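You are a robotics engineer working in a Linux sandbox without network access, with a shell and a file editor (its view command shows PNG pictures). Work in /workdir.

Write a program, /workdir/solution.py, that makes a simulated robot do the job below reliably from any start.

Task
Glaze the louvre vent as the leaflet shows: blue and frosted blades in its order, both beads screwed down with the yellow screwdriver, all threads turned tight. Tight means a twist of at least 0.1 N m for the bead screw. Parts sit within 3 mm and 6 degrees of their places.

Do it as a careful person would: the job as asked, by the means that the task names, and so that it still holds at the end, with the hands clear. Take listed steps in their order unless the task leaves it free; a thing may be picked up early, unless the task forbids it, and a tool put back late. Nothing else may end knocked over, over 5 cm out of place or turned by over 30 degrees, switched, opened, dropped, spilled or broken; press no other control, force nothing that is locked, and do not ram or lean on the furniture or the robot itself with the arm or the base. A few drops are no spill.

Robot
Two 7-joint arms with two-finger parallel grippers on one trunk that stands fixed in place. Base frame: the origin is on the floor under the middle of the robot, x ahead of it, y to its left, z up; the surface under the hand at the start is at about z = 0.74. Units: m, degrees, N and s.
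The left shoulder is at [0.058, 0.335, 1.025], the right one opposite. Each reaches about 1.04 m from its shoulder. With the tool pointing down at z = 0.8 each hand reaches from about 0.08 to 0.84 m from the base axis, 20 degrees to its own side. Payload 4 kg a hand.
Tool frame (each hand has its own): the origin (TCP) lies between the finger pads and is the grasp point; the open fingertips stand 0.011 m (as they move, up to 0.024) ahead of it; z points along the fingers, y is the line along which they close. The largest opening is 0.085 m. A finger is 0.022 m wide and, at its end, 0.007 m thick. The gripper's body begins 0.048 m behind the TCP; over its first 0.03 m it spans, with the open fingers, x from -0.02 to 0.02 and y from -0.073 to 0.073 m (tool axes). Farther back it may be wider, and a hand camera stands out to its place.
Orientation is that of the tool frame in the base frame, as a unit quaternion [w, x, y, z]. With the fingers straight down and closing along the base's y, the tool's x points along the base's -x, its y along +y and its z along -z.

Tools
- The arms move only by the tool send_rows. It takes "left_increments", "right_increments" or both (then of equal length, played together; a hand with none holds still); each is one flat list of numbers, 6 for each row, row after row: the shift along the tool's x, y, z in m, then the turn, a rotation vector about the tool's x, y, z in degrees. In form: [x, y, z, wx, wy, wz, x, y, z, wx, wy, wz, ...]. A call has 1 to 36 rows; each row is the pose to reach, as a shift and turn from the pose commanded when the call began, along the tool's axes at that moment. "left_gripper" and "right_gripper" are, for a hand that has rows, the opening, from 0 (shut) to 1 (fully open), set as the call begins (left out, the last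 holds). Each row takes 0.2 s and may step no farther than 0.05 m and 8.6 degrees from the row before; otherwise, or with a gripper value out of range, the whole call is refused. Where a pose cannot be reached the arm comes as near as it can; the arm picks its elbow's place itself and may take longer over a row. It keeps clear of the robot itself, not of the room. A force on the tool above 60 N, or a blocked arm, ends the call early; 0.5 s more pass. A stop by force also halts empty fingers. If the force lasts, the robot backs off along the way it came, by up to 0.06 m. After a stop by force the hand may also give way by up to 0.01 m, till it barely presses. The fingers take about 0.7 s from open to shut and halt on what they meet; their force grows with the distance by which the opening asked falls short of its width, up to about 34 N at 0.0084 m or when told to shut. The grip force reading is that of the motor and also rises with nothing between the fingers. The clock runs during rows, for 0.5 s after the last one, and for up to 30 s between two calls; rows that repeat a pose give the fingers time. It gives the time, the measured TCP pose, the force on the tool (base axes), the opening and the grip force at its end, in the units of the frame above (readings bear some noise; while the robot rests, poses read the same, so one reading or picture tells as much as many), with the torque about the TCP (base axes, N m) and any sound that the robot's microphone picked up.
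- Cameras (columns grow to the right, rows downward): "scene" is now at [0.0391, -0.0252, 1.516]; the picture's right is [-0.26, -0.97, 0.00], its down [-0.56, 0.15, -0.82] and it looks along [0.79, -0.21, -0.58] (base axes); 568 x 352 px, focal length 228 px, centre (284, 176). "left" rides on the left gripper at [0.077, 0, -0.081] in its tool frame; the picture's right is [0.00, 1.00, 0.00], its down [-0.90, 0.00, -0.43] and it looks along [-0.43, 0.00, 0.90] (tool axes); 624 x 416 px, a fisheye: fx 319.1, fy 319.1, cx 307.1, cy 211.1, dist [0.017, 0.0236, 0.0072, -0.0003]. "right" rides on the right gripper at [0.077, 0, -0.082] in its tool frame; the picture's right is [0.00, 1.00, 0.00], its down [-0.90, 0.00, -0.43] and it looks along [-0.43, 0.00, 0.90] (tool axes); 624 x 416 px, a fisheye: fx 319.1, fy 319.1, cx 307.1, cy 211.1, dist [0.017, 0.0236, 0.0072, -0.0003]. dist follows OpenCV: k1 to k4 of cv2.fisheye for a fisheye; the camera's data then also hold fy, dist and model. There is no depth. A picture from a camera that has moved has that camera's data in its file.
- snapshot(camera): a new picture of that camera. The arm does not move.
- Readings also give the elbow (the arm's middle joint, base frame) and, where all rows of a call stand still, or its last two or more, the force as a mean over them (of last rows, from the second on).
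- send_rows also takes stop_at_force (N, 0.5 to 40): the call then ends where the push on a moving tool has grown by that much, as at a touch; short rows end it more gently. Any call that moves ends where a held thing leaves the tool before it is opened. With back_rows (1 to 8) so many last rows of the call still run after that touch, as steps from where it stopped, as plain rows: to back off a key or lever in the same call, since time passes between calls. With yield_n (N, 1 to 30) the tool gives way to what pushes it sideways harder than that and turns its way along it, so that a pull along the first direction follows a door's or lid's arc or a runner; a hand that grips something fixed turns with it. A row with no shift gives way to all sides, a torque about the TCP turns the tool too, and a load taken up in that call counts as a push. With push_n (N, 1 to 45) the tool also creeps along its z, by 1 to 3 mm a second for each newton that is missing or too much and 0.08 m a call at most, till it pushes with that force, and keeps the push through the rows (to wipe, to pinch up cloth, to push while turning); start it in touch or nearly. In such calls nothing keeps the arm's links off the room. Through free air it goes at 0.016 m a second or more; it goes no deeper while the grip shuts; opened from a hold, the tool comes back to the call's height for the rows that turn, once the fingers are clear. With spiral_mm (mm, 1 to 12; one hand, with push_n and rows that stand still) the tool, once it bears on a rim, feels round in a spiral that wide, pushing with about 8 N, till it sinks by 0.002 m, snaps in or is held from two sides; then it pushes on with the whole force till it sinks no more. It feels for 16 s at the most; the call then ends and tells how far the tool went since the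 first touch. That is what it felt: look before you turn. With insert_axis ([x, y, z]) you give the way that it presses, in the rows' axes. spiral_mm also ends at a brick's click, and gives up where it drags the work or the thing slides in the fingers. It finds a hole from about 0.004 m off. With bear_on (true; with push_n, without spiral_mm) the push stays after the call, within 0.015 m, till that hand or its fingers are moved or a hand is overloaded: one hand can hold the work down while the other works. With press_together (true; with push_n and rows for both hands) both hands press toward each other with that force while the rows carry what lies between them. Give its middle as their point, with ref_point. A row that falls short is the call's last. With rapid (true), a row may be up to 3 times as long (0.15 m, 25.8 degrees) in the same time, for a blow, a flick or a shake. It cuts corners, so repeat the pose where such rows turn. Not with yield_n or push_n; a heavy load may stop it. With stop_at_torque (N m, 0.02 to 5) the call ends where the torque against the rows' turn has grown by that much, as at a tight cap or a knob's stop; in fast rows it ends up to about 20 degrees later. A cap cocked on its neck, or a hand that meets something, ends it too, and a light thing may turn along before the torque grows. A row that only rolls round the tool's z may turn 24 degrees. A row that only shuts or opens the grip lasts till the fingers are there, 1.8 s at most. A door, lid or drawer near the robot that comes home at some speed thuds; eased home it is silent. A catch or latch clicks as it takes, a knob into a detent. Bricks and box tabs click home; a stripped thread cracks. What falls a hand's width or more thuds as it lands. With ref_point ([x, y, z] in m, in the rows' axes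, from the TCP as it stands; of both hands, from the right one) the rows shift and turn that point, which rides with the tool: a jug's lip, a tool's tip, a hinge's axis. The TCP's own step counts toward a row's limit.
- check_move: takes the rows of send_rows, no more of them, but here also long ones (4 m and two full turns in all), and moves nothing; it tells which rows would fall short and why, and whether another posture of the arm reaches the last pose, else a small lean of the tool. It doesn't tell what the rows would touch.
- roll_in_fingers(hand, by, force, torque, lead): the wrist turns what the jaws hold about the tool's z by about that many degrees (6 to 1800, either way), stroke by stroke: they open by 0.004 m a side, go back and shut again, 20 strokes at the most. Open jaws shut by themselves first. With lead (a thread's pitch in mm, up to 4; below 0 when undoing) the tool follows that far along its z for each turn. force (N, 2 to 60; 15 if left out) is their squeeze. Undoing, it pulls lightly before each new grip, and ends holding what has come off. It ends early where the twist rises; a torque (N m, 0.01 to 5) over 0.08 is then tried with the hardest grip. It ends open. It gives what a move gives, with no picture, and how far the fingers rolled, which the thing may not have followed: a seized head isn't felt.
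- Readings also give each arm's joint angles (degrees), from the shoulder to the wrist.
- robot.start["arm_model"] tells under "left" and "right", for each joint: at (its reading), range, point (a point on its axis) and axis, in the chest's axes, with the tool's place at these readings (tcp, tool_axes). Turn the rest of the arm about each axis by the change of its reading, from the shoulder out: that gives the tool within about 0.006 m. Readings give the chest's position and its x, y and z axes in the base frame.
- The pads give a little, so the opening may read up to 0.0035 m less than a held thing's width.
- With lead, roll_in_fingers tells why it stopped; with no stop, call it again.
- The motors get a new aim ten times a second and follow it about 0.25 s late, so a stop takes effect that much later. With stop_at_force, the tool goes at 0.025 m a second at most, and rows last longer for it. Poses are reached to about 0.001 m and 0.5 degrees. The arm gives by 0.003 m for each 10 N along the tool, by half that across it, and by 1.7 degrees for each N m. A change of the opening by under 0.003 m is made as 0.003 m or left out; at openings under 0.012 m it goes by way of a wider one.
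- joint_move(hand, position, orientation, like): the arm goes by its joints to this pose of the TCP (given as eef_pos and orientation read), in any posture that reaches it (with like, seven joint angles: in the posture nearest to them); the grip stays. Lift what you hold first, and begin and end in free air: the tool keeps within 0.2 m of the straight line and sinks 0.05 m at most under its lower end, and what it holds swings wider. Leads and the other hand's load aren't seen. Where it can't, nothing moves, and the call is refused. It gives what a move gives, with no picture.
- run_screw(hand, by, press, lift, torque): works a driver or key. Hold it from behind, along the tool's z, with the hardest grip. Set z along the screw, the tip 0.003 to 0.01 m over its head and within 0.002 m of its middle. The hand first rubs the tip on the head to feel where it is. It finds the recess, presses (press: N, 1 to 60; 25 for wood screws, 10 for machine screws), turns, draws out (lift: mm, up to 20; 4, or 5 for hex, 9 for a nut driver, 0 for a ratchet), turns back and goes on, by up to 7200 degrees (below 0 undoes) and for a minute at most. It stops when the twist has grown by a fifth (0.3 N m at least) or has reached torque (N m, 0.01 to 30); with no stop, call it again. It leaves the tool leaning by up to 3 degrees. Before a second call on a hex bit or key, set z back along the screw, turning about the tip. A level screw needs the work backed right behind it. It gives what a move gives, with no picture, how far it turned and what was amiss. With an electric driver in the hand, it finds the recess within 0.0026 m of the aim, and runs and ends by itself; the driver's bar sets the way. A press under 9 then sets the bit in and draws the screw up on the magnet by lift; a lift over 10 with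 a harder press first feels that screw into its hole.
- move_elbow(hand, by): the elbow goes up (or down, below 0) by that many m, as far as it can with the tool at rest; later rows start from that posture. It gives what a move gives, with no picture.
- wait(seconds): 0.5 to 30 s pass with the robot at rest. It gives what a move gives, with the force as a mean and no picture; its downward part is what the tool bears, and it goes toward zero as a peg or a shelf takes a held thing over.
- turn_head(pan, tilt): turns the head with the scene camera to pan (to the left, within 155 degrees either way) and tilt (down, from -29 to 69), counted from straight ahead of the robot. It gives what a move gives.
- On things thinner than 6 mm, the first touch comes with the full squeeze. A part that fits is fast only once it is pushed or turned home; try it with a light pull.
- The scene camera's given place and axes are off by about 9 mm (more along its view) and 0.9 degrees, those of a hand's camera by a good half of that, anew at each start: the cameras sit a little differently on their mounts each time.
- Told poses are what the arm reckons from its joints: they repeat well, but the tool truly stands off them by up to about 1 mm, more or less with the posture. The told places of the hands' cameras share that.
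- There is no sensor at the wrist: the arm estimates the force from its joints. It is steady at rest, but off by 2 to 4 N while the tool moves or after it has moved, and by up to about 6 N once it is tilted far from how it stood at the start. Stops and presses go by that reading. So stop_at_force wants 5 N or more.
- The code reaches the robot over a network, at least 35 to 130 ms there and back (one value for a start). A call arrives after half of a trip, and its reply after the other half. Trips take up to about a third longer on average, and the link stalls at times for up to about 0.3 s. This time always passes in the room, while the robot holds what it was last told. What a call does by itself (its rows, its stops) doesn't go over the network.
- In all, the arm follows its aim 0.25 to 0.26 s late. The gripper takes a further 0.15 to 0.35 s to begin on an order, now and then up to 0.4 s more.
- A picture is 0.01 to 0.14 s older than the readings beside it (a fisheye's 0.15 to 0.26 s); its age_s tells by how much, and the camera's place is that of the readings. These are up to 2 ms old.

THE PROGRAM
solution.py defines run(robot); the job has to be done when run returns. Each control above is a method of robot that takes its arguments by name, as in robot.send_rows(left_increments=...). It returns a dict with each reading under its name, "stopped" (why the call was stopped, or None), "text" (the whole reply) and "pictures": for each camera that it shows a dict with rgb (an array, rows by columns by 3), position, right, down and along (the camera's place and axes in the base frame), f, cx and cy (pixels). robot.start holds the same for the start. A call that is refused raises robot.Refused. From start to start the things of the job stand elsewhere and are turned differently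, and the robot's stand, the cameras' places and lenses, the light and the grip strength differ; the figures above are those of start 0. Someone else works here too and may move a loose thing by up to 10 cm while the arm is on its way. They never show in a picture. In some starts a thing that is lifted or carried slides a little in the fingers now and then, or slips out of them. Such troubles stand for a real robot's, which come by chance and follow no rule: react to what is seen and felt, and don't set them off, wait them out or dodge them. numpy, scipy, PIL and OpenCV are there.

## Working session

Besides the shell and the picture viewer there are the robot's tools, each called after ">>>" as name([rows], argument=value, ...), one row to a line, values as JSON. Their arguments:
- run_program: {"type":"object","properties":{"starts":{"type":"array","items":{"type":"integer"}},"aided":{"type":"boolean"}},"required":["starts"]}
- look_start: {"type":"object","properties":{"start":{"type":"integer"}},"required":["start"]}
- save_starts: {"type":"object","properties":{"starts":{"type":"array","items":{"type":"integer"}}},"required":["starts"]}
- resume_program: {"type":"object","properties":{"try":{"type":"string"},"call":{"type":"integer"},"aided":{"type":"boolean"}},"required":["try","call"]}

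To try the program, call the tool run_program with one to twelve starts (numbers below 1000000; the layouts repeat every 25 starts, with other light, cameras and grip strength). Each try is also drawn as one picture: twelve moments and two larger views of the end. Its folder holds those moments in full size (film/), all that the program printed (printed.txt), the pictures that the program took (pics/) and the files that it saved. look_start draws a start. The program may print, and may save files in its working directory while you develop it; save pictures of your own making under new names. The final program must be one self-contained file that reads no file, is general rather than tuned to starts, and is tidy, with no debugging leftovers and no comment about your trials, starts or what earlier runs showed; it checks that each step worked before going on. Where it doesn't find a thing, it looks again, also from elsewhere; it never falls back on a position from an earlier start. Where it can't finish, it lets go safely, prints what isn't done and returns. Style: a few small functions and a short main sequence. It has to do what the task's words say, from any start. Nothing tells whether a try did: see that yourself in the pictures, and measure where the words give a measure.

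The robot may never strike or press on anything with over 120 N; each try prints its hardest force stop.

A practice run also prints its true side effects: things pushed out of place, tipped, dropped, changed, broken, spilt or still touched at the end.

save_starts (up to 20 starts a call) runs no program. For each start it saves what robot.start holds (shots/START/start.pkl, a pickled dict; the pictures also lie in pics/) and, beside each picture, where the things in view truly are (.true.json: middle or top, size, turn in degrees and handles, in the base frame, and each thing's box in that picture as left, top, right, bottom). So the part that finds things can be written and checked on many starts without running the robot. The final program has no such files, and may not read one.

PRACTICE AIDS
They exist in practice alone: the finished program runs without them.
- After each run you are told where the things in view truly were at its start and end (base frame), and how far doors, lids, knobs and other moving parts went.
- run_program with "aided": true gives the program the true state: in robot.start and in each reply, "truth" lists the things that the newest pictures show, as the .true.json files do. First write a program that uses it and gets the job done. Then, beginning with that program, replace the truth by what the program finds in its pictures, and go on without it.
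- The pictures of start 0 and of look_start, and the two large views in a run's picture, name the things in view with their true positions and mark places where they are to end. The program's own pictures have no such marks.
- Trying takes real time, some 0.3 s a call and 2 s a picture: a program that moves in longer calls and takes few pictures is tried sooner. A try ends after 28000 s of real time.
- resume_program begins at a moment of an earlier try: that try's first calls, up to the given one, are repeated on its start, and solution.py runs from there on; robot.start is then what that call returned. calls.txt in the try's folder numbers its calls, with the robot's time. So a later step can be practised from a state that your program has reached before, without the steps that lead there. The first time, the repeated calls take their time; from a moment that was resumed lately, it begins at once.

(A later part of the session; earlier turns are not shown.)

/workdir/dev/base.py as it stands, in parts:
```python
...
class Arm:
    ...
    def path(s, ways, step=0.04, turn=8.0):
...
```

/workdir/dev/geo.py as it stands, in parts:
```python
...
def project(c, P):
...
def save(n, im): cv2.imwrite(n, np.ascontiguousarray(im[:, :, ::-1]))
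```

```bash
cd /workdir; ls; ls dev runs; cat dev/base.py; cat dev/kin.py
```

```text
dev
pics
runs
shots
solution.py
start0
tab.py
dev:
base.py
cal0.pkl
cal0.py
e1.py
e2.py
e2h.py
e3.py
e4.py
fk.py
geo.py
kin.py
m2.py
meas.py
sim1.py
sim2.py

runs:
002_start1
004_start0
005_start0
006_start0
007_start0
008_start0
009_start0
import numpy as np, cv2, pickle
from scipy.spatial.transform import Rotation as Rot

X, Y, Z = np.eye(3)
DOWN = np.diag([1.0, -1.0, -1.0])
np.set_printoptions(precision=4, suppress=True, linewidth=200)
def rot(axis, deg):
    return Rot.from_rotvec(np.radians(deg) * np.asarray(axis, float) / np.linalg.norm(axis)).as_matrix()
def qmat(q):
    return Rot.from_quat([q[1], q[2], q[3], q[0]]).as_matrix()
def mquat(R):
    x, y, z, w = Rot.from_matrix(R).as_quat()
    return [w, x, y, z]
PICS = {}
class Arm:
    def __init__(s, robot, side, start0):
        s.robot, s.side = robot, side
        s.K = Kin(start0, side)
        s.take(robot.start); s.sync()
    def take(s, r):
        s.r = r
        s.p = np.array(r[s.side + '_eef_pos']); s.R = qmat(r[s.side + '_orientation'])
        s.gap = r[s.side + '_finger_gap']; s.f = np.array(r[s.side + '_contact_force']); s.t = np.array(r[s.side + '_torque'])
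        s.q = r[s.side + '_joint angles']
        return r
    def sync(s):
        s.cp, s.cR = s.p.copy(), s.R.copy()
    def rows(s, poses):
        out = []
        for p, R in poses:
            out += list(s.cR.T @ (p - s.cp)) + list(np.degrees(Rot.from_matrix(s.cR.T @ R).as_rotvec()))
        return [float(v) for v in out]
    def path(s, ways, step=0.04, turn=8.0):
        p0, R0, out = s.cp, s.cR, []
        for p, R in ways:
            p = np.asarray(p, float)
            v = Rot.from_matrix(R0.T @ R).as_rotvec()
            n = max(1, int(np.ceil(max(np.linalg.norm(p - p0) / step, np.degrees(np.linalg.norm(v)) / turn))))
            out += [(p0 + (p - p0) * k / n, R0 @ Rot.from_rotvec(v * k / n).as_matrix()) for k in range(1, n + 1)]
            p0, R0 = p, R
        return out
    def send(s, poses, grip=None, **kw):
        for i in range(0, len(poses), 36):
            part = poses[i:i + 36]
            a = {s.side + '_increments': s.rows(part)}
            if grip is not None: a[s.side + '_gripper'] = float(np.clip(grip / 0.085, 0, 1))
            r = s.take(s.robot.send_rows(**a, **kw))
            s.cp, s.cR = part[-1]
            extra = [k for k in r if ' ' in k and not any(w in k for w in ('joint', 'chest', 'head pan', 'so far', 'mean force', 'stopped in'))]
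            if extra: print('   EXTRA', [(k, r[k]) for k in extra])
            if r['stopped']:
                print('   STOP', s.side, r['stopped'][:150]); s.sync()
                if not kw: raise RuntimeError('stop')
                break
        return r
    def go(s, p=None, R=None, grip=None, step=0.04, turn=8.0, hold=0, free=True, **kw):
        p = s.cp if p is None else np.asarray(p, float); R = s.cR if R is None else R
        if free: s.sync()
        poses = s.path([(p, R)], step, turn)
        return s.send(poses + [poses[-1]] * hold, grip, **kw)
    def grip(s, w):
        return s.send([(s.cp, s.cR)], w)
    def err(s):
        return np.round((s.p - s.cp) * 1000, 1), np.round(np.degrees(Rot.from_matrix(s.R @ s.cR.T).as_rotvec()), 2)
    def log(s, n):
        f = lambda v, k=1, d=1: ','.join(f'{x * k:.{d}f}' for x in v)
        print(n, s.side[0], f"t{s.r['time']:.0f} p", f(s.p, 1000), 'e', f(s.err()[0]), f'g{s.gap * 1000:.1f} F', f(s.f), 'T', f(s.t, 1, 2), 'q', f(s.q, 1, 0), 'el', f(s.r[s.side + '_elbow'], 1, 2))
    def snap(s, n):
        r = s.robot.snapshot(camera=s.side); c = r['pictures'][s.side]; c['tcp'] = s.p; c['R'] = s.R
        c['all'] = {k: v for k, v in r.items() if k not in ('pictures', 'text')}; PICS[n] = c
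        pickle.dump(PICS, open('pics.pkl', 'wb'))
        return c
    def jm(s, p, R, sw, like=None):
        p = np.asarray(p, float)
        Q, E, S = s.K.postures(p, R, np.arange(-30, 100, 3.0))
        m = np.minimum(Q - s.K.lim[:, 0], s.K.lim[:, 1] - Q); m[:, 3] = 99
        c = ((S - sw) / 20) ** 2 + (np.clip(15 - m, 0, 99) ** 2).sum(1) / 100 + (Q[:, 1] < 0) * 20 + (Q[:, 5] < 0) * 20
        if like is not None: c = np.abs(Q - like).sum(1)
        q = Q[np.argmin(c)]
        r = s.take(s.robot.joint_move(hand=s.side, position=[float(v) for v in p], orientation=mquat(R), like=[float(v) for v in q]))
        s.cp, s.cR = p, R
        return r
class Kin:
    """Closed-form postures of one arm, sampled over the elbow's swivel (0 up, 90 out)."""
    def __init__(s, start, side):
        m = start['arm_model'][side]
        pt = np.array(m['point']) + start['chest position']
        s.sign = 1 if side == 'left' else -1
        s.S = np.array([pt[0, 0], pt[0, 1] + s.sign * 0.005, pt[1, 2]])
        s.L = [np.linalg.norm(pt[3] - pt[1]), np.linalg.norm(pt[5] - pt[3]),
               np.linalg.norm(np.array(m['tcp']) + start['chest position'] - pt[5])]
        s.lim = np.array(m['range'])
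    def span(s, p, R):
        return np.linalg.norm(p - s.L[2] * R[:, 2] - s.S)
    def postures(s, p, R, swivel):
        a, b, c = s.L
        W = p - c * R[:, 2] - s.S
        d = np.linalg.norm(W)
        if not abs(a - b) < d < a + b:
            return np.zeros((0, 7)), np.zeros((0, 3)), np.zeros(0)
        w = W / d
        up = Z - w * w[2]; up /= np.linalg.norm(up)
        out = s.sign * np.cross(up, w)
        h = (a * a - b * b + d * d) / (2 * d)
        t = np.radians(swivel)[:, None]
        E = h * w + np.sqrt(a * a - h * h) * (np.cos(t) * up + np.sin(t) * out)
        u, f = E / a, (W - E) / b
        y = np.cross(u, f); y /= np.linalg.norm(y, axis=1)[:, None]
        q4 = np.degrees(np.arccos(np.clip((u * f).sum(1), -1, 1)))
        A = Rot.from_matrix(np.stack([np.cross(y, u), y, u], -1)).as_euler('ZYZ', degrees=True)
        F = np.stack([np.cross(y, f), y, f], 1)
        B = Rot.from_matrix(F @ R @ np.diag([-1, -1, 1])).as_euler('ZYZ', degrees=True)
        flip = lambda e: e * [1, -1, 1] + [180, 0, 180]
        Q = np.vstack([np.c_[i, q4, j] for i in (A, flip(A)) for j in (B, flip(B))])
        k = s.sign
        Q = (Q * [-k, 1, k, 1, k, 1, k] + 180) % 360 - 180
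        ok = ((Q > s.lim[:, 0]) & (Q < s.lim[:, 1])).all(1)
        return Q[ok], np.tile(E + s.S, (4, 1))[ok], np.tile(swivel, 4)[ok]
```

```bash
cd /workdir; cat dev/e4.py; cat dev/e3.py; cat dev/geo.py; ls runs/009_start0 runs/009_start0/pics
```

```text
def up(a):
    a.take(a.robot.move_elbow(hand=a.side, by=0.3)); a.sync()
def run(robot):
    L, R = Arm(robot, 'left', robot.start), Arm(robot, 'right', robot.start)
    B = np.array([0.695, -0.05, 0.755]); F = B + [0.025, 0, 0]
    T = rot(Y, -25) @ DOWN
    L.jm(B + [-0.1, 0.28, 0.25], T, -35); L.log('home')
    R.jm(F + [-0.1, -0.22, 0.25], T, 30); R.log('home')
    for side, by, th in ((1, -0.215, 20), (-1, -0.275, 0)):
        c = B + [0, by, 0.008]
        g = c + [-0.0625, 0, 0.0264 + 0.0012]
        R.go(g + [0, 0, 0.05], T, grip=0.045, hold=1); R.snap(f'bead{side}')
        R.go(g, step=0.02); R.grip(0); R.log('gripped')
        off = T.T @ (c - g)
        R.go(g + [0, 0, 0.11], step=0.02)
        Rp = rot(Y, -th) @ rot(Z, 90) @ T
        tgt = F + [side * 0.082, 0, 0.064 + 0.014 * np.sin(np.radians(th))]
        R.go(tgt + [0, 0, 0.06] - Rp @ off, Rp)
        R.go(tgt + [0, 0, 0.014] - Rp @ off, step=0.02, hold=1); R.snap(f'hover{side}'); R.log('hover')
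        R.go(tgt + [0, 0, -0.002] - Rp @ off, step=0.003, stop_at_force=6); R.log('down'); print('  above by', (R.p + R.R @ off - tgt) * 1000)
        R.grip(0.04); R.go(R.p - Rp[:, 2] * 0.04, step=0.02, hold=1); R.snap(f'laid{side}')
        R.go(R.p + [0, 0, 0.05])
    A = rot(Y, -40) @ DOWN
    corner = np.array([-0.011, 0, 0.0245])
    for side, head in ((1, [0.579, -0.15, 0.773]), (-1, [0.524, -0.329, 0.758])):
        head = np.array(head); g = head - [0, 0, 0.009] - A @ corner
        R.go(g + [0, 0, 0.14], A, grip=0.025)
        R.go(g + [0, 0, 0.025], hold=1); R.snap(f'screw{side}'); R.log('over')
        R.go(g, step=0.01); R.grip(0); R.log('gripped')
        R.go(g + [0, 0, 0.13], step=0.03)
        hole = F + [side * 0.082, 0, 0.074]
        Rp = rot(Z, 20) @ A
        tip = A.T @ (head - [0, 0, 0.018] - g)
        R.go(hole + [0, 0, 0.03] - Rp @ tip, Rp)
        R.go(hole + [0, 0, 0.003] - Rp @ tip, step=0.01, hold=1); R.log('hover'); R.snap(f'shover{side}')
        W = rot(X, -75) @ rot(Y, -25) @ DOWN
        L.go(hole + [-0.035, 0.09, 0.07], W, hold=1); L.log('watch'); L.snap(f'swatch{side}')
        R.go(hole + [0, 0, -0.008] - Rp @ tip, step=0.002, stop_at_force=5); R.log('down'); print('  depth', (R.p + R.R @ tip - hole) * 1000)
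        R.grip(0.02); R.go(R.p + [0, 0, 0.03], step=0.02, hold=1); R.snap(f'sin{side}'); L.snap(f'sinl{side}')
        L.go(B + [-0.05, 0.25, 0.2])
        R.go(R.p + [0, 0, 0.04])
    R.go([0.62, -0.41, 0.95], DOWN, grip=0.055); up(R)
    for a in (-90, -180): R.go(R=rot(Z, -a) @ DOWN); R.log('yaw')
    P = rot(Z, 180) @ DOWN
    g = np.array([0.685, -0.41, 0.77 + 0.011])
    R.go(g + [0, 0, 0.08], P, hold=1); R.snap('driver')
    R.go(g, step=0.02); R.grip(0); R.log('gripped')
    R.go(g + [0, 0, 0.1], step=0.03); R.go([0.62, -0.33, 1.02])
    for a in (90, 0): R.go(R=rot(Z, a) @ DOWN); R.log('yaw')
    up(R); R.log('up')
    R.go([0.70, -0.33, 1.03], rot(Y, -90) @ DOWN); R.log('level')
    tip = P.T @ (np.array([0.842, -0.41, 0.77]) - g); print('tip', tip)
    hole = F + [0.082, 0, 0.074]
    Rp = rot(Z, 21) @ rot(Y, -90) @ DOWN
    R.go(hole + [0, 0, 0.04] - Rp @ tip, Rp); up(R)
    R.go(hole + [0, 0, 0.014] - Rp @ tip, Rp, step=0.01, hold=1); R.log('hover')
    L.go(hole + [-0.035, 0.07, 0.05], W, hold=1); L.snap('dwatch'); L.log('watch')
def run(robot):
    L, R = Arm(robot, 'left', robot.start), Arm(robot, 'right', robot.start)
    B = np.array([0.695, -0.05, 0.755]); F = B + [0.025, 0, 0]
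    T = rot(Y, -20) @ DOWN
    u = rot(X, 40) @ -Z
    L.jm(B + [-0.1, 0.25, 0.25], T, -10); L.log('home')
    R.jm(F + [-0.1, -0.15, 0.25], T, 30); R.log('home')
    for slot, k in enumerate([1, 0, 3, 2, 5, 4]):
        lg = slot in (0, 5)
        top = B + [0, 0.21 + 0.036 * k, 0.07]
        L.jm(top + [0, 0, 0.12], T, -10)
        L.go(top + [0, 0, 0.07], T, grip=0.02, hold=1)
        L.snap(f'over{slot}')
        L.go(top + [0, 0, -0.002], T, step=0.02); L.grip(0); lg and L.log('gripped')
        L.go(top + [0, 0, 0.13], T, step=0.02)
        if slot < 2: L.snap(f'lifted{slot}')
        H = np.array([B[0] - 0.05, B[1] + 0.08, 0.96])
        L.jm(H + [0, 0.033, 0], rot(X, -90) @ T, -10); lg and L.log('offer')
        R.go(H + [0, -0.09, 0], rot(X, 90) @ T, grip=0.03, hold=1); lg and R.log('before')
        if slot < 2: R.snap(f'before{slot}')
        R.go(H + [0, -0.033, 0], step=0.02); R.grip(0); R.log('taken')
        L.grip(0.03); L.go(H + [0, 0.11, 0])
        seat = F + [0, 0.1 - 0.04 * slot, 0.0355] - u * 0.033
        R.go(seat - u * 0.085, rot(X, 40) @ T); lg and R.log('pre')
        L.go(seat + [-0.035, 0.09, 0.17], grip=0.085, hold=1); lg and L.log('watch')
        L.snap(f'watch{slot}'); R.snap(f'own{slot}')
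        R.go(seat + u * 0.003, step=0.005, stop_at_force=8); R.log('in'); print('   short by', (seat - R.p) @ u)
        R.grip(0.014); R.go(seat - u * 0.07, step=0.02)
        if slot in (0, 5): L.snap(f'done{slot}')
        L.go(H + [0, 0.11, 0.03])
    R.go(F + [-0.05, 0, 0.2], T, grip=0.085, hold=1); R.snap('end')
import numpy as np, cv2, pickle, json
def project(c, P):
    P = np.asarray(P, float)
    v = (P - c['position']) @ np.array([c['right'], c['down'], c['along']]).T
    if 'dist' not in c:
        return v[..., :2] / v[..., 2:] * c['f'] + [c['cx'], c['cy']]
    r = np.hypot(v[..., 0], v[..., 1]) + 1e-12
    t = np.arctan2(r, v[..., 2]); k = c['dist']; t2 = t * t
    d = t * (1 + t2 * (k[0] + t2 * (k[1] + t2 * (k[2] + t2 * k[3])))) / r
    return np.stack([c['cx'] + c['f'] * d * v[..., 0], c['cy'] + c['fy'] * d * v[..., 1]], -1)
def ray(c, uv):
    uv = np.asarray(uv, float)
    x = (uv[..., 0] - c['cx']) / c['f']; y = (uv[..., 1] - c['cy']) / c.get('fy', c['f'])
    if 'dist' in c:
        d = np.hypot(x, y) + 1e-12; t = d.copy(); k = c['dist']
        for _ in range(12):
            t2 = t * t; t = d / (1 + t2 * (k[0] + t2 * (k[1] + t2 * (k[2] + t2 * k[3]))))
        v = np.stack([x / d * np.sin(t), y / d * np.sin(t), np.cos(t)], -1)
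    else:
        v = np.stack([x, y, np.ones_like(x)], -1); v /= np.linalg.norm(v, axis=-1, keepdims=True)
    return v @ np.array([c['right'], c['down'], c['along']])
def hit(c, uv, z, ax=2):
    d = ray(c, uv); p = np.asarray(c['position'])
    return p + d * ((z - p[ax]) / d[..., ax])[..., None]
def plane(c, o, a, b, na, nb, res):
    """picture of the plane o + i*res*a + j*res*b"""
    i, j = np.meshgrid(np.arange(na), np.arange(nb))
    P = np.asarray(o) + i[..., None] * res * np.asarray(a) + j[..., None] * res * np.asarray(b)
    uv = project(c, P).astype(np.float32)
    return cv2.remap(c['rgb'], uv[..., 0], uv[..., 1], cv2.INTER_CUBIC)
def truth(s):
    T = {}
    for c in ['scene', 'left', 'right']:
        for t in json.load(open(f'/workdir/shots/{s}/pics/000_{c}.true.json'))['things']:
            T[(t['name'], tuple(t['centre']))] = t
    return list(T.values())
def board(s):
    b = sorted(t['centre'] for t in truth(s) if t['name'] == 'glazing bead')
    return b[0][0], round(b[0][1] + 0.275, 3)
def start(s): return pickle.load(open(f'/workdir/shots/{s}/start.pkl', 'rb'))
def save(n, im): cv2.imwrite(n, np.ascontiguousarray(im[:, :, ::-1]))
runs/009_start0:
calls.txt
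film
film.png
pics
pics.pkl
printed.txt
solution.py

runs/009_start0/pics:
000_left.json
000_left.png
000_right.json
000_right.png
000_scene.json
000_scene.png
006_right.json
006_right.png
013_right.json
013_right.png
018_right.json
018_right.png
022_right.json
022_right.png
029_right.json
029_right.png
034_right.json
034_right.png
039_right.json
039_right.png
046_right.json
046_right.png
048_left.json
048_left.png
053_right.json
053_right.png
054_left.json
054_left.png
060_right.json
060_right.png
068_right.json
068_right.png
070_left.json
070_left.png
075_right.json
075_right.png
076_left.json
076_left.png
086_right.json
086_right.png
102_left.json
102_left.png
```

```bash
cd /workdir; cat runs/009_start0/printed.txt; cat runs/009_start0/calls.txt | cut -c1-160 | tail -30; cat dev/fk.py dev/sim2.py
```

```text
home l t7 p 595.1,229.6,1004.8 e 0.1,-0.4,-0.2 g85.3 F 0.0,0.6,1.3 T -0.04,0.10,-0.08 q 55,26,59,99,-30,44,14 el 0.18,0.18,1.40
home r t17 p 620.0,-270.4,1005.2 e 0.0,-0.4,0.2 g85.3 F -2.4,1.5,-0.1 T -0.28,-0.36,0.00 q -28,30,-55,93,44,50,-41 el 0.24,-0.43,1.39
gripped r t21 p 632.4,-264.9,790.5 e -0.1,0.1,-0.1 g28.1 F -1.9,1.0,1.4 T -0.18,-0.07,0.06 q -9,46,-26,106,75,22,-76 el 0.35,-0.38,1.32
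hover r t27 p 792.4,-113.0,864.7 e -0.2,-0.5,1.0 g28.1 F -1.5,-0.2,0.5 T -0.15,-0.09,0.09 q -14,75,-75,55,59,57,60 el 0.45,-0.44,1.14
down r t29 p 792.2,-112.2,849.6 e -0.4,0.3,1.9 g28.1 F -3.2,0.1,3.6 T 0.06,-0.42,0.02 q -14,76,-74,56,60,55,60 el 0.45,-0.44,1.13
  above by [-0.4591  0.3746  0.0206]
gripped r t38 p 632.1,-324.8,790.7 e -0.4,0.2,0.1 g28.1 F -0.8,1.2,0.5 T -0.15,-0.10,-0.12 q -20,47,-32,106,78,22,-69 el 0.34,-0.44,1.32
hover r t44 p 638.4,-112.8,860.4 e 0.4,-0.3,-0.2 g28.1 F 1.5,-1.8,0.3 T 0.18,0.24,0.28 q -20,72,-78,71,51,67,46 el 0.43,-0.48,1.16
down r t46 p 637.5,-112.3,846.6 e -0.5,0.2,2.0 g28.1 F -2.6,-1.1,2.8 T -0.14,-0.14,0.21 q -20,73,-78,72,53,66,46 el 0.43,-0.48,1.15
  above by [-0.6761  0.1554 -0.1003]
over r t55 p 572.8,-150.4,815.4 e 1.1,-0.4,0.6 g24.8 F -3.0,2.3,1.6 T -0.32,-0.22,-0.15 q 65,50,52,124,39,-22,-79 el 0.21,-0.04,1.29
gripped r t57 p 571.7,-150.0,789.4 e 0.0,0.0,-0.4 g10.4 F -3.2,1.3,1.8 T -0.19,-0.38,-0.01 q 65,55,52,125,36,-26,-80 el 0.21,-0.02,1.26
hover r t62 p 794.3,-51.2,867.7 e -0.8,1.3,0.9 g10.4 F -3.9,0.7,0.7 T -0.23,-0.38,-0.11 q 10,54,-21,73,50,20,-39 el 0.39,-0.28,1.27
watch l t65 p 767.3,40.9,899.8 e 0.3,0.9,0.8 g85.3 F -0.5,-1.1,0.9 T 0.20,0.30,0.20 q 7,64,11,77,-109,69,54 el 0.43,0.29,1.21
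down r t67 p 795.6,-53.5,855.2 e 0.5,-1.0,-0.6 g10.4 F -3.6,-0.9,0.7 T 0.02,-0.37,0.13 q 10,55,-21,73,50,19,-39 el 0.40,-0.28,1.27
  depth [ 0.4021 -0.8196 -8.641 ]
over r t77 p 516.0,-330.0,799.3 e -0.7,-1.0,-0.5 g25.6 F -2.5,2.0,-0.1 T -0.22,-0.38,0.07 q 29,45,41,143,30,-48,-38 el 0.33,-0.19,1.32
gripped r t79 p 516.5,-328.1,775.5 e -0.2,0.9,0.7 g10.8 F -3.4,3.3,0.2 T -0.34,-0.36,-0.19 q 28,50,39,143,27,-53,-38 el 0.35,-0.18,1.29
hover r t85 p 631.1,-52.4,867.0 e -0.0,0.1,0.2 g10.8 F -2.9,0.0,2.0 T -0.10,-0.12,0.06 q 39,38,16,107,40,-5,-51 el 0.26,-0.17,1.36
watch l t86 p 601.5,39.7,898.8 e -1.5,-0.3,-0.2 g85.3 F -0.4,0.8,0.5 T 0.04,0.27,0.15 q 9,54,9,113,-116,77,81 el 0.40,0.28,1.27
   STOP right stopped in row 6 (right hand): the force on the tool changed by as much as was asked; the commanded pose now lies on the row's line, as far along as t
down r t89 p 631.4,-52.9,856.9 e 0.0,0.0,0.0 g10.8 F -1.8,-1.1,1.7 T 0.09,-0.15,0.05 q 40,39,18,108,39,-8,-51 el 0.27,-0.16,1.35
  depth [ 0.267  -0.2091 -6.9275]
yaw r t100 p 620.3,-410.3,950.3 e 0.8,0.0,0.9 g55.5 F -0.8,0.5,-0.9 T -0.06,0.01,0.00 q -28,45,-41,67,29,77,80 el 0.32,-0.47,1.33
yaw r t103 p 619.0,-410.4,948.2 e -0.5,-0.1,-1.2 g55.5 F 0.0,1.2,-0.5 T -0.13,-0.05,0.04 q -34,52,-60,67,43,84,160 el 0.33,-0.52,1.29
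gripped r t108 p 684.8,-409.5,780.9 e -0.2,0.5,-0.1 g33.5 F -0.6,-0.7,0.3 T -0.02,0.07,0.26 q -28,69,-53,61,52,72,160 el 0.40,-0.52,1.18
yaw r t114 p 620.4,-330.4,1020.5 e 0.4,-0.4,0.5 g33.5 F -1.2,0.2,-0.7 T 0.02,-0.02,-0.01 q -19,42,-43,59,27,87,74 el 0.32,-0.43,1.34
yaw r t117 p 620.3,-329.5,1019.4 e 0.3,0.5,-0.6 g33.5 F -1.8,0.6,-0.4 T -0.17,-0.33,0.07 q -10,38,-22,60,14,84,-9 el 0.31,-0.38,1.36
up r t118 p 619.9,-330.0,1019.2 e 0.0,0.0,0.0 g33.5 F -1.8,-0.3,-0.4 T 0.07,-0.27,0.12 q -6,37,-11,60,7,83,-5 el 0.31,-0.36,1.36
level r t122 p 699.9,-329.8,1029.5 e -0.1,0.2,-0.5 g33.5 F -4.6,3.8,-0.2 T -0.01,-0.12,-0.49 q 11,42,16,130,1,-80,-10 el 0.34,-0.28,1.34
tip [-0.157  0.     0.011]
hover r t128 p 792.2,-52.7,1000.3 e 0.5,1.2,0.3 g33.5 F -3.3,1.6,2.8 T -0.22,0.24,-0.20 q 25,52,8,101,0,-64,-6 el 0.36,-0.19,1.28
watch l t129 p 767.3,19.6,879.2 e 0.3,-0.4,0.2 g85.3 F -0.8,-0.5,-0.4 T 0.07,0.10,0.18 q 9,66,10,76,-111,67,56 el 0.44,0.28,1.20
54 84.6 s send_rows
55 84.7 s snapshot
56 86.5 s send_rows
57 86.5 s snapshot
58 88.9 s send_rows
59 89.9 s send_rows
60 91.0 s send_rows
61 91.1 s snapshot
62 91.2 s snapshot
63 92.9 s send_rows
64 93.9 s send_rows
65 96.3 s send_rows
66 97.4 s move_elbow
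67 100.4 s send_rows
68 103.3 s send_rows
69 104.8 s send_rows
70 104.9 s snapshot
71 106.5 s send_rows
72 107.9 s send_rows
73 109.3 s send_rows
74 110.8 s send_rows
75 113.8 s send_rows
76 116.8 s send_rows
77 118.0 s move_elbow
78 121.6 s send_rows
79 124.5 s send_rows
80 125.4 s move_elbow
81 127.5 s send_rows
82 129.4 s send_rows
83 129.5 s snapshot
from geo import *
from scipy.spatial.transform import Rotation as Rot
class FK:
    def __init__(s, start, side):
        m = start['arm_model'][side]
        c = np.array(start['chest position'])
        s.at = np.radians(m['at']); s.lim = np.radians(m['range'])
        s.pt = np.array(m['point']) + c
        s.ax = np.array(m['axis']); s.ax /= np.linalg.norm(s.ax, axis=1)[:, None]
        s.tcp = m['tcp'] + c
        s.R = Rot.from_matrix(np.array(m['tool_axes']).T).as_matrix()
    def fk(s, q):
        R, t, pts, axs = np.eye(3), np.zeros(3), [], []
        steps = Rot.from_rotvec(s.ax * (q - s.at)[:, None]).as_matrix()
        for p, a, S in zip(s.pt, s.ax, steps):
            pts.append(R @ p + t); axs.append(R @ a)
            t = t + R @ (p - S @ p); R = R @ S
        return R @ s.tcp + t, R @ s.R, np.array(pts), np.array(axs)
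    def follow(s,q,p1,R1,w=np.ones(7),n=25):
        q=np.radians(q); p0,R0,_,_=s.fk(q); v=Rot.from_matrix(R1@R0.T).as_rotvec()
        for k in list(range(1,n+1))+[n,n]:
            p=p0+(p1-p0)*k/n; R=Rot.from_rotvec(v*k/n).as_matrix()@R0
            tp,tR,pts,axs=s.fk(q)
            e=np.r_[p-tp,0.3*Rot.from_matrix(R@tR.T).as_rotvec()]
            J=np.vstack([np.cross(axs,tp-pts).T,0.3*axs.T])
            q=q+(J/w).T@np.linalg.solve((J/w)@J.T+1e-5*np.eye(6),e)
        return np.degrees(q)
from sim1 import *
K=Ks['right']
for al in (80,90):
 for sw in (0,20):
  for sx,sy in ((0.638,-0.15),(0.688,0.05),(0.802,-0.15),(0.852,0.05)):
    R0=rot(Y,-al)@DOWN; grip=np.array([sx,sy,0.834+0.155]); g=np.array([0,0,0.013])
    az=np.degrees(np.arctan2(sy+0.335,sx-0.06))
    pose=lambda a:(grip-rot(Z,az+a)@R0@g,rot(Z,az+a)@R0)
    q=post('right',*pose(0),sw,-1); log=[]; a0=0
    for a in [47]+[-47,47]*12:
        for b in np.linspace(a0,a,13)[1:]:
            q=FKs['right'].follow(q,*pose(b),n=2); log.append((q,FKs['right'].fk(np.radians(q))[2][3]))
        a0=a
    Q=np.array([l[0] for l in log]); E=np.array([l[1] for l in log])
    print(al,sw,sx,sy,'span %.3f'%K.span(*pose(47)),'E',E.min(0),E.max(0),'qmin',Q.min(0).round(),'qmax',Q.max(0).round(),'dq',np.abs(np.diff(Q,axis=0)).max().round())
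```

View /workdir/runs/009_start0/film.png

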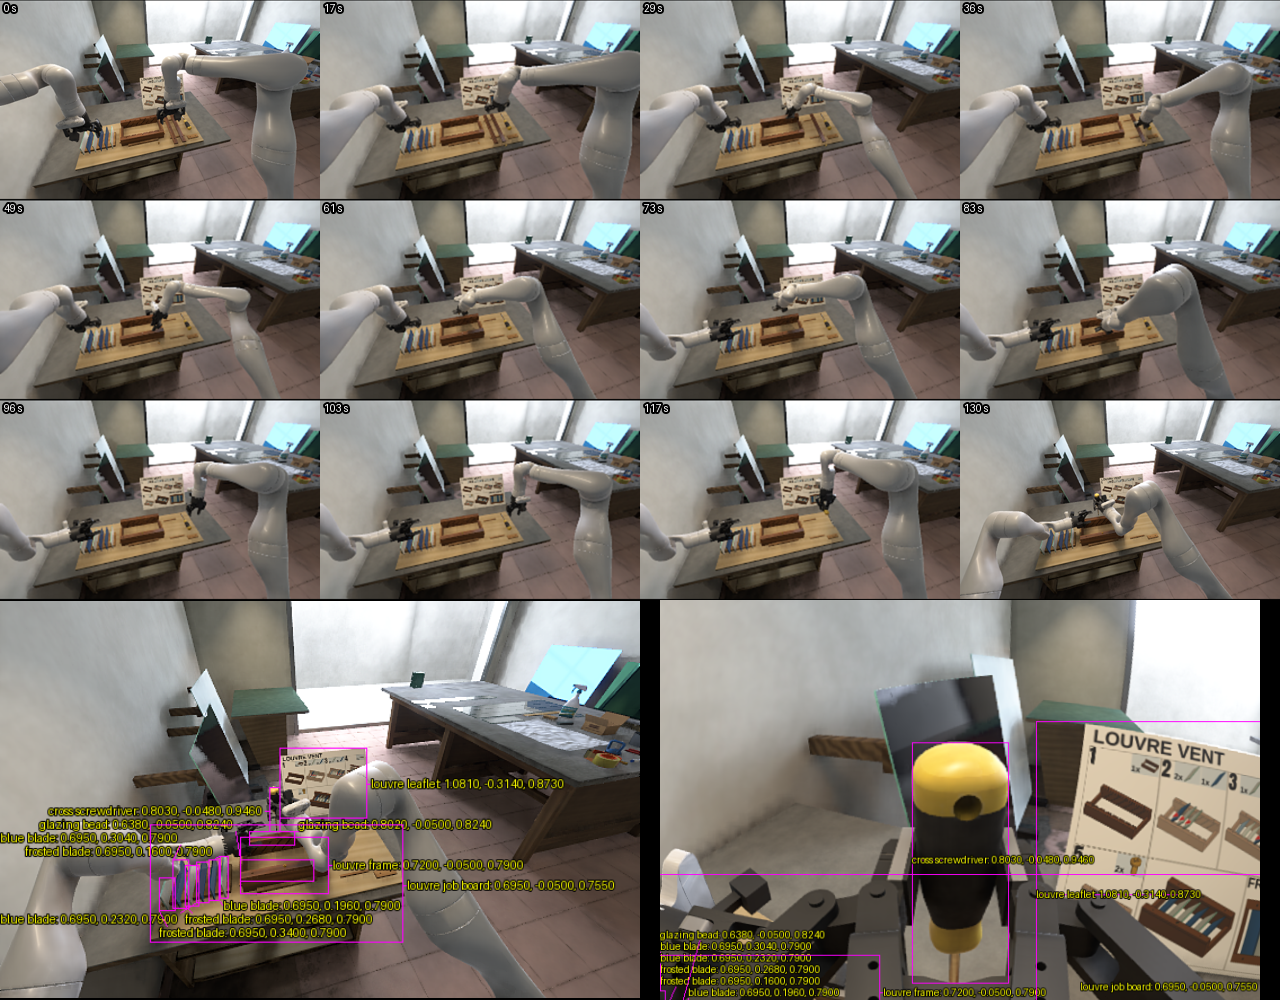

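View /workdir/runs/009_start0/pics/102_left.png

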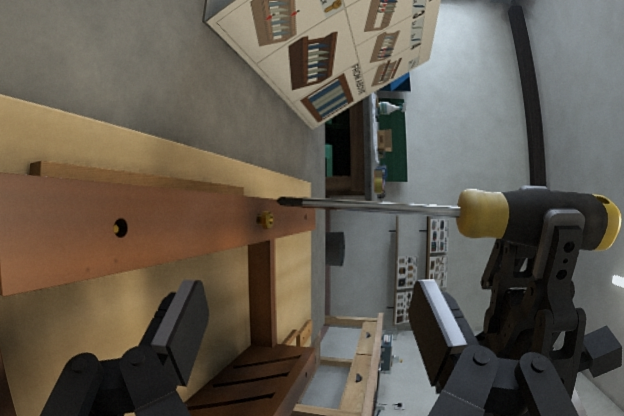

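```bash
cd /workdir; cat > dev/v1.py <<'E'
import sys; sys.path.insert(0,'/workdir/dev')
from geo import *
P=pickle.load(open('runs/009_start0/pics.pkl','rb'))
c=P['dwatch']; a=c['all']
print({k:a[k] for k in a if 'right' in k})
im=cv2.resize(c['rgb'],None,fx=3,fy=3,interpolation=cv2.INTER_CUBIC)
for z in (0.829,0.837,0.843,0.9,0.95,1.0,1.045):
    uv=project(c,[0.802,-0.05,z]); print(z,uv); cv2.circle(im,tuple(int(v*3+1) for v in uv),3,(255,0,0),-1)
for y in (0.11,-0.11):
    uv=project(c,[0.802,-0.05+y,0.829]); cv2.circle(im,tuple(int(v*3+1) for v in uv),3,(0,255,0),-1)
save('pics/a.png',im[400:900,200:1872])
ims=[P[k]['rgb'] for k in ('screw1','shover1','swatch1','sin1','sinl1','screw-1','shover-1','swatch-1','sin-1','sinl-1','bead1','hover1')]
save('pics/b.png',np.vstack([np.hstack(ims[i:i+3]) for i in range(0,12,3)]))
E
python dev/v1.py
```

```text
{}
0.829 [255.43222022 210.13370974]
0.837 [267.97094686 210.10158749]
0.843 [277.6396098  210.07754464]
0.9 [378.21716911 209.86502057]
0.95 [469.91828994 209.7304002 ]
1.0 [553.08327832 209.65404346]
1.045 [617.14708977 209.62033423]
```

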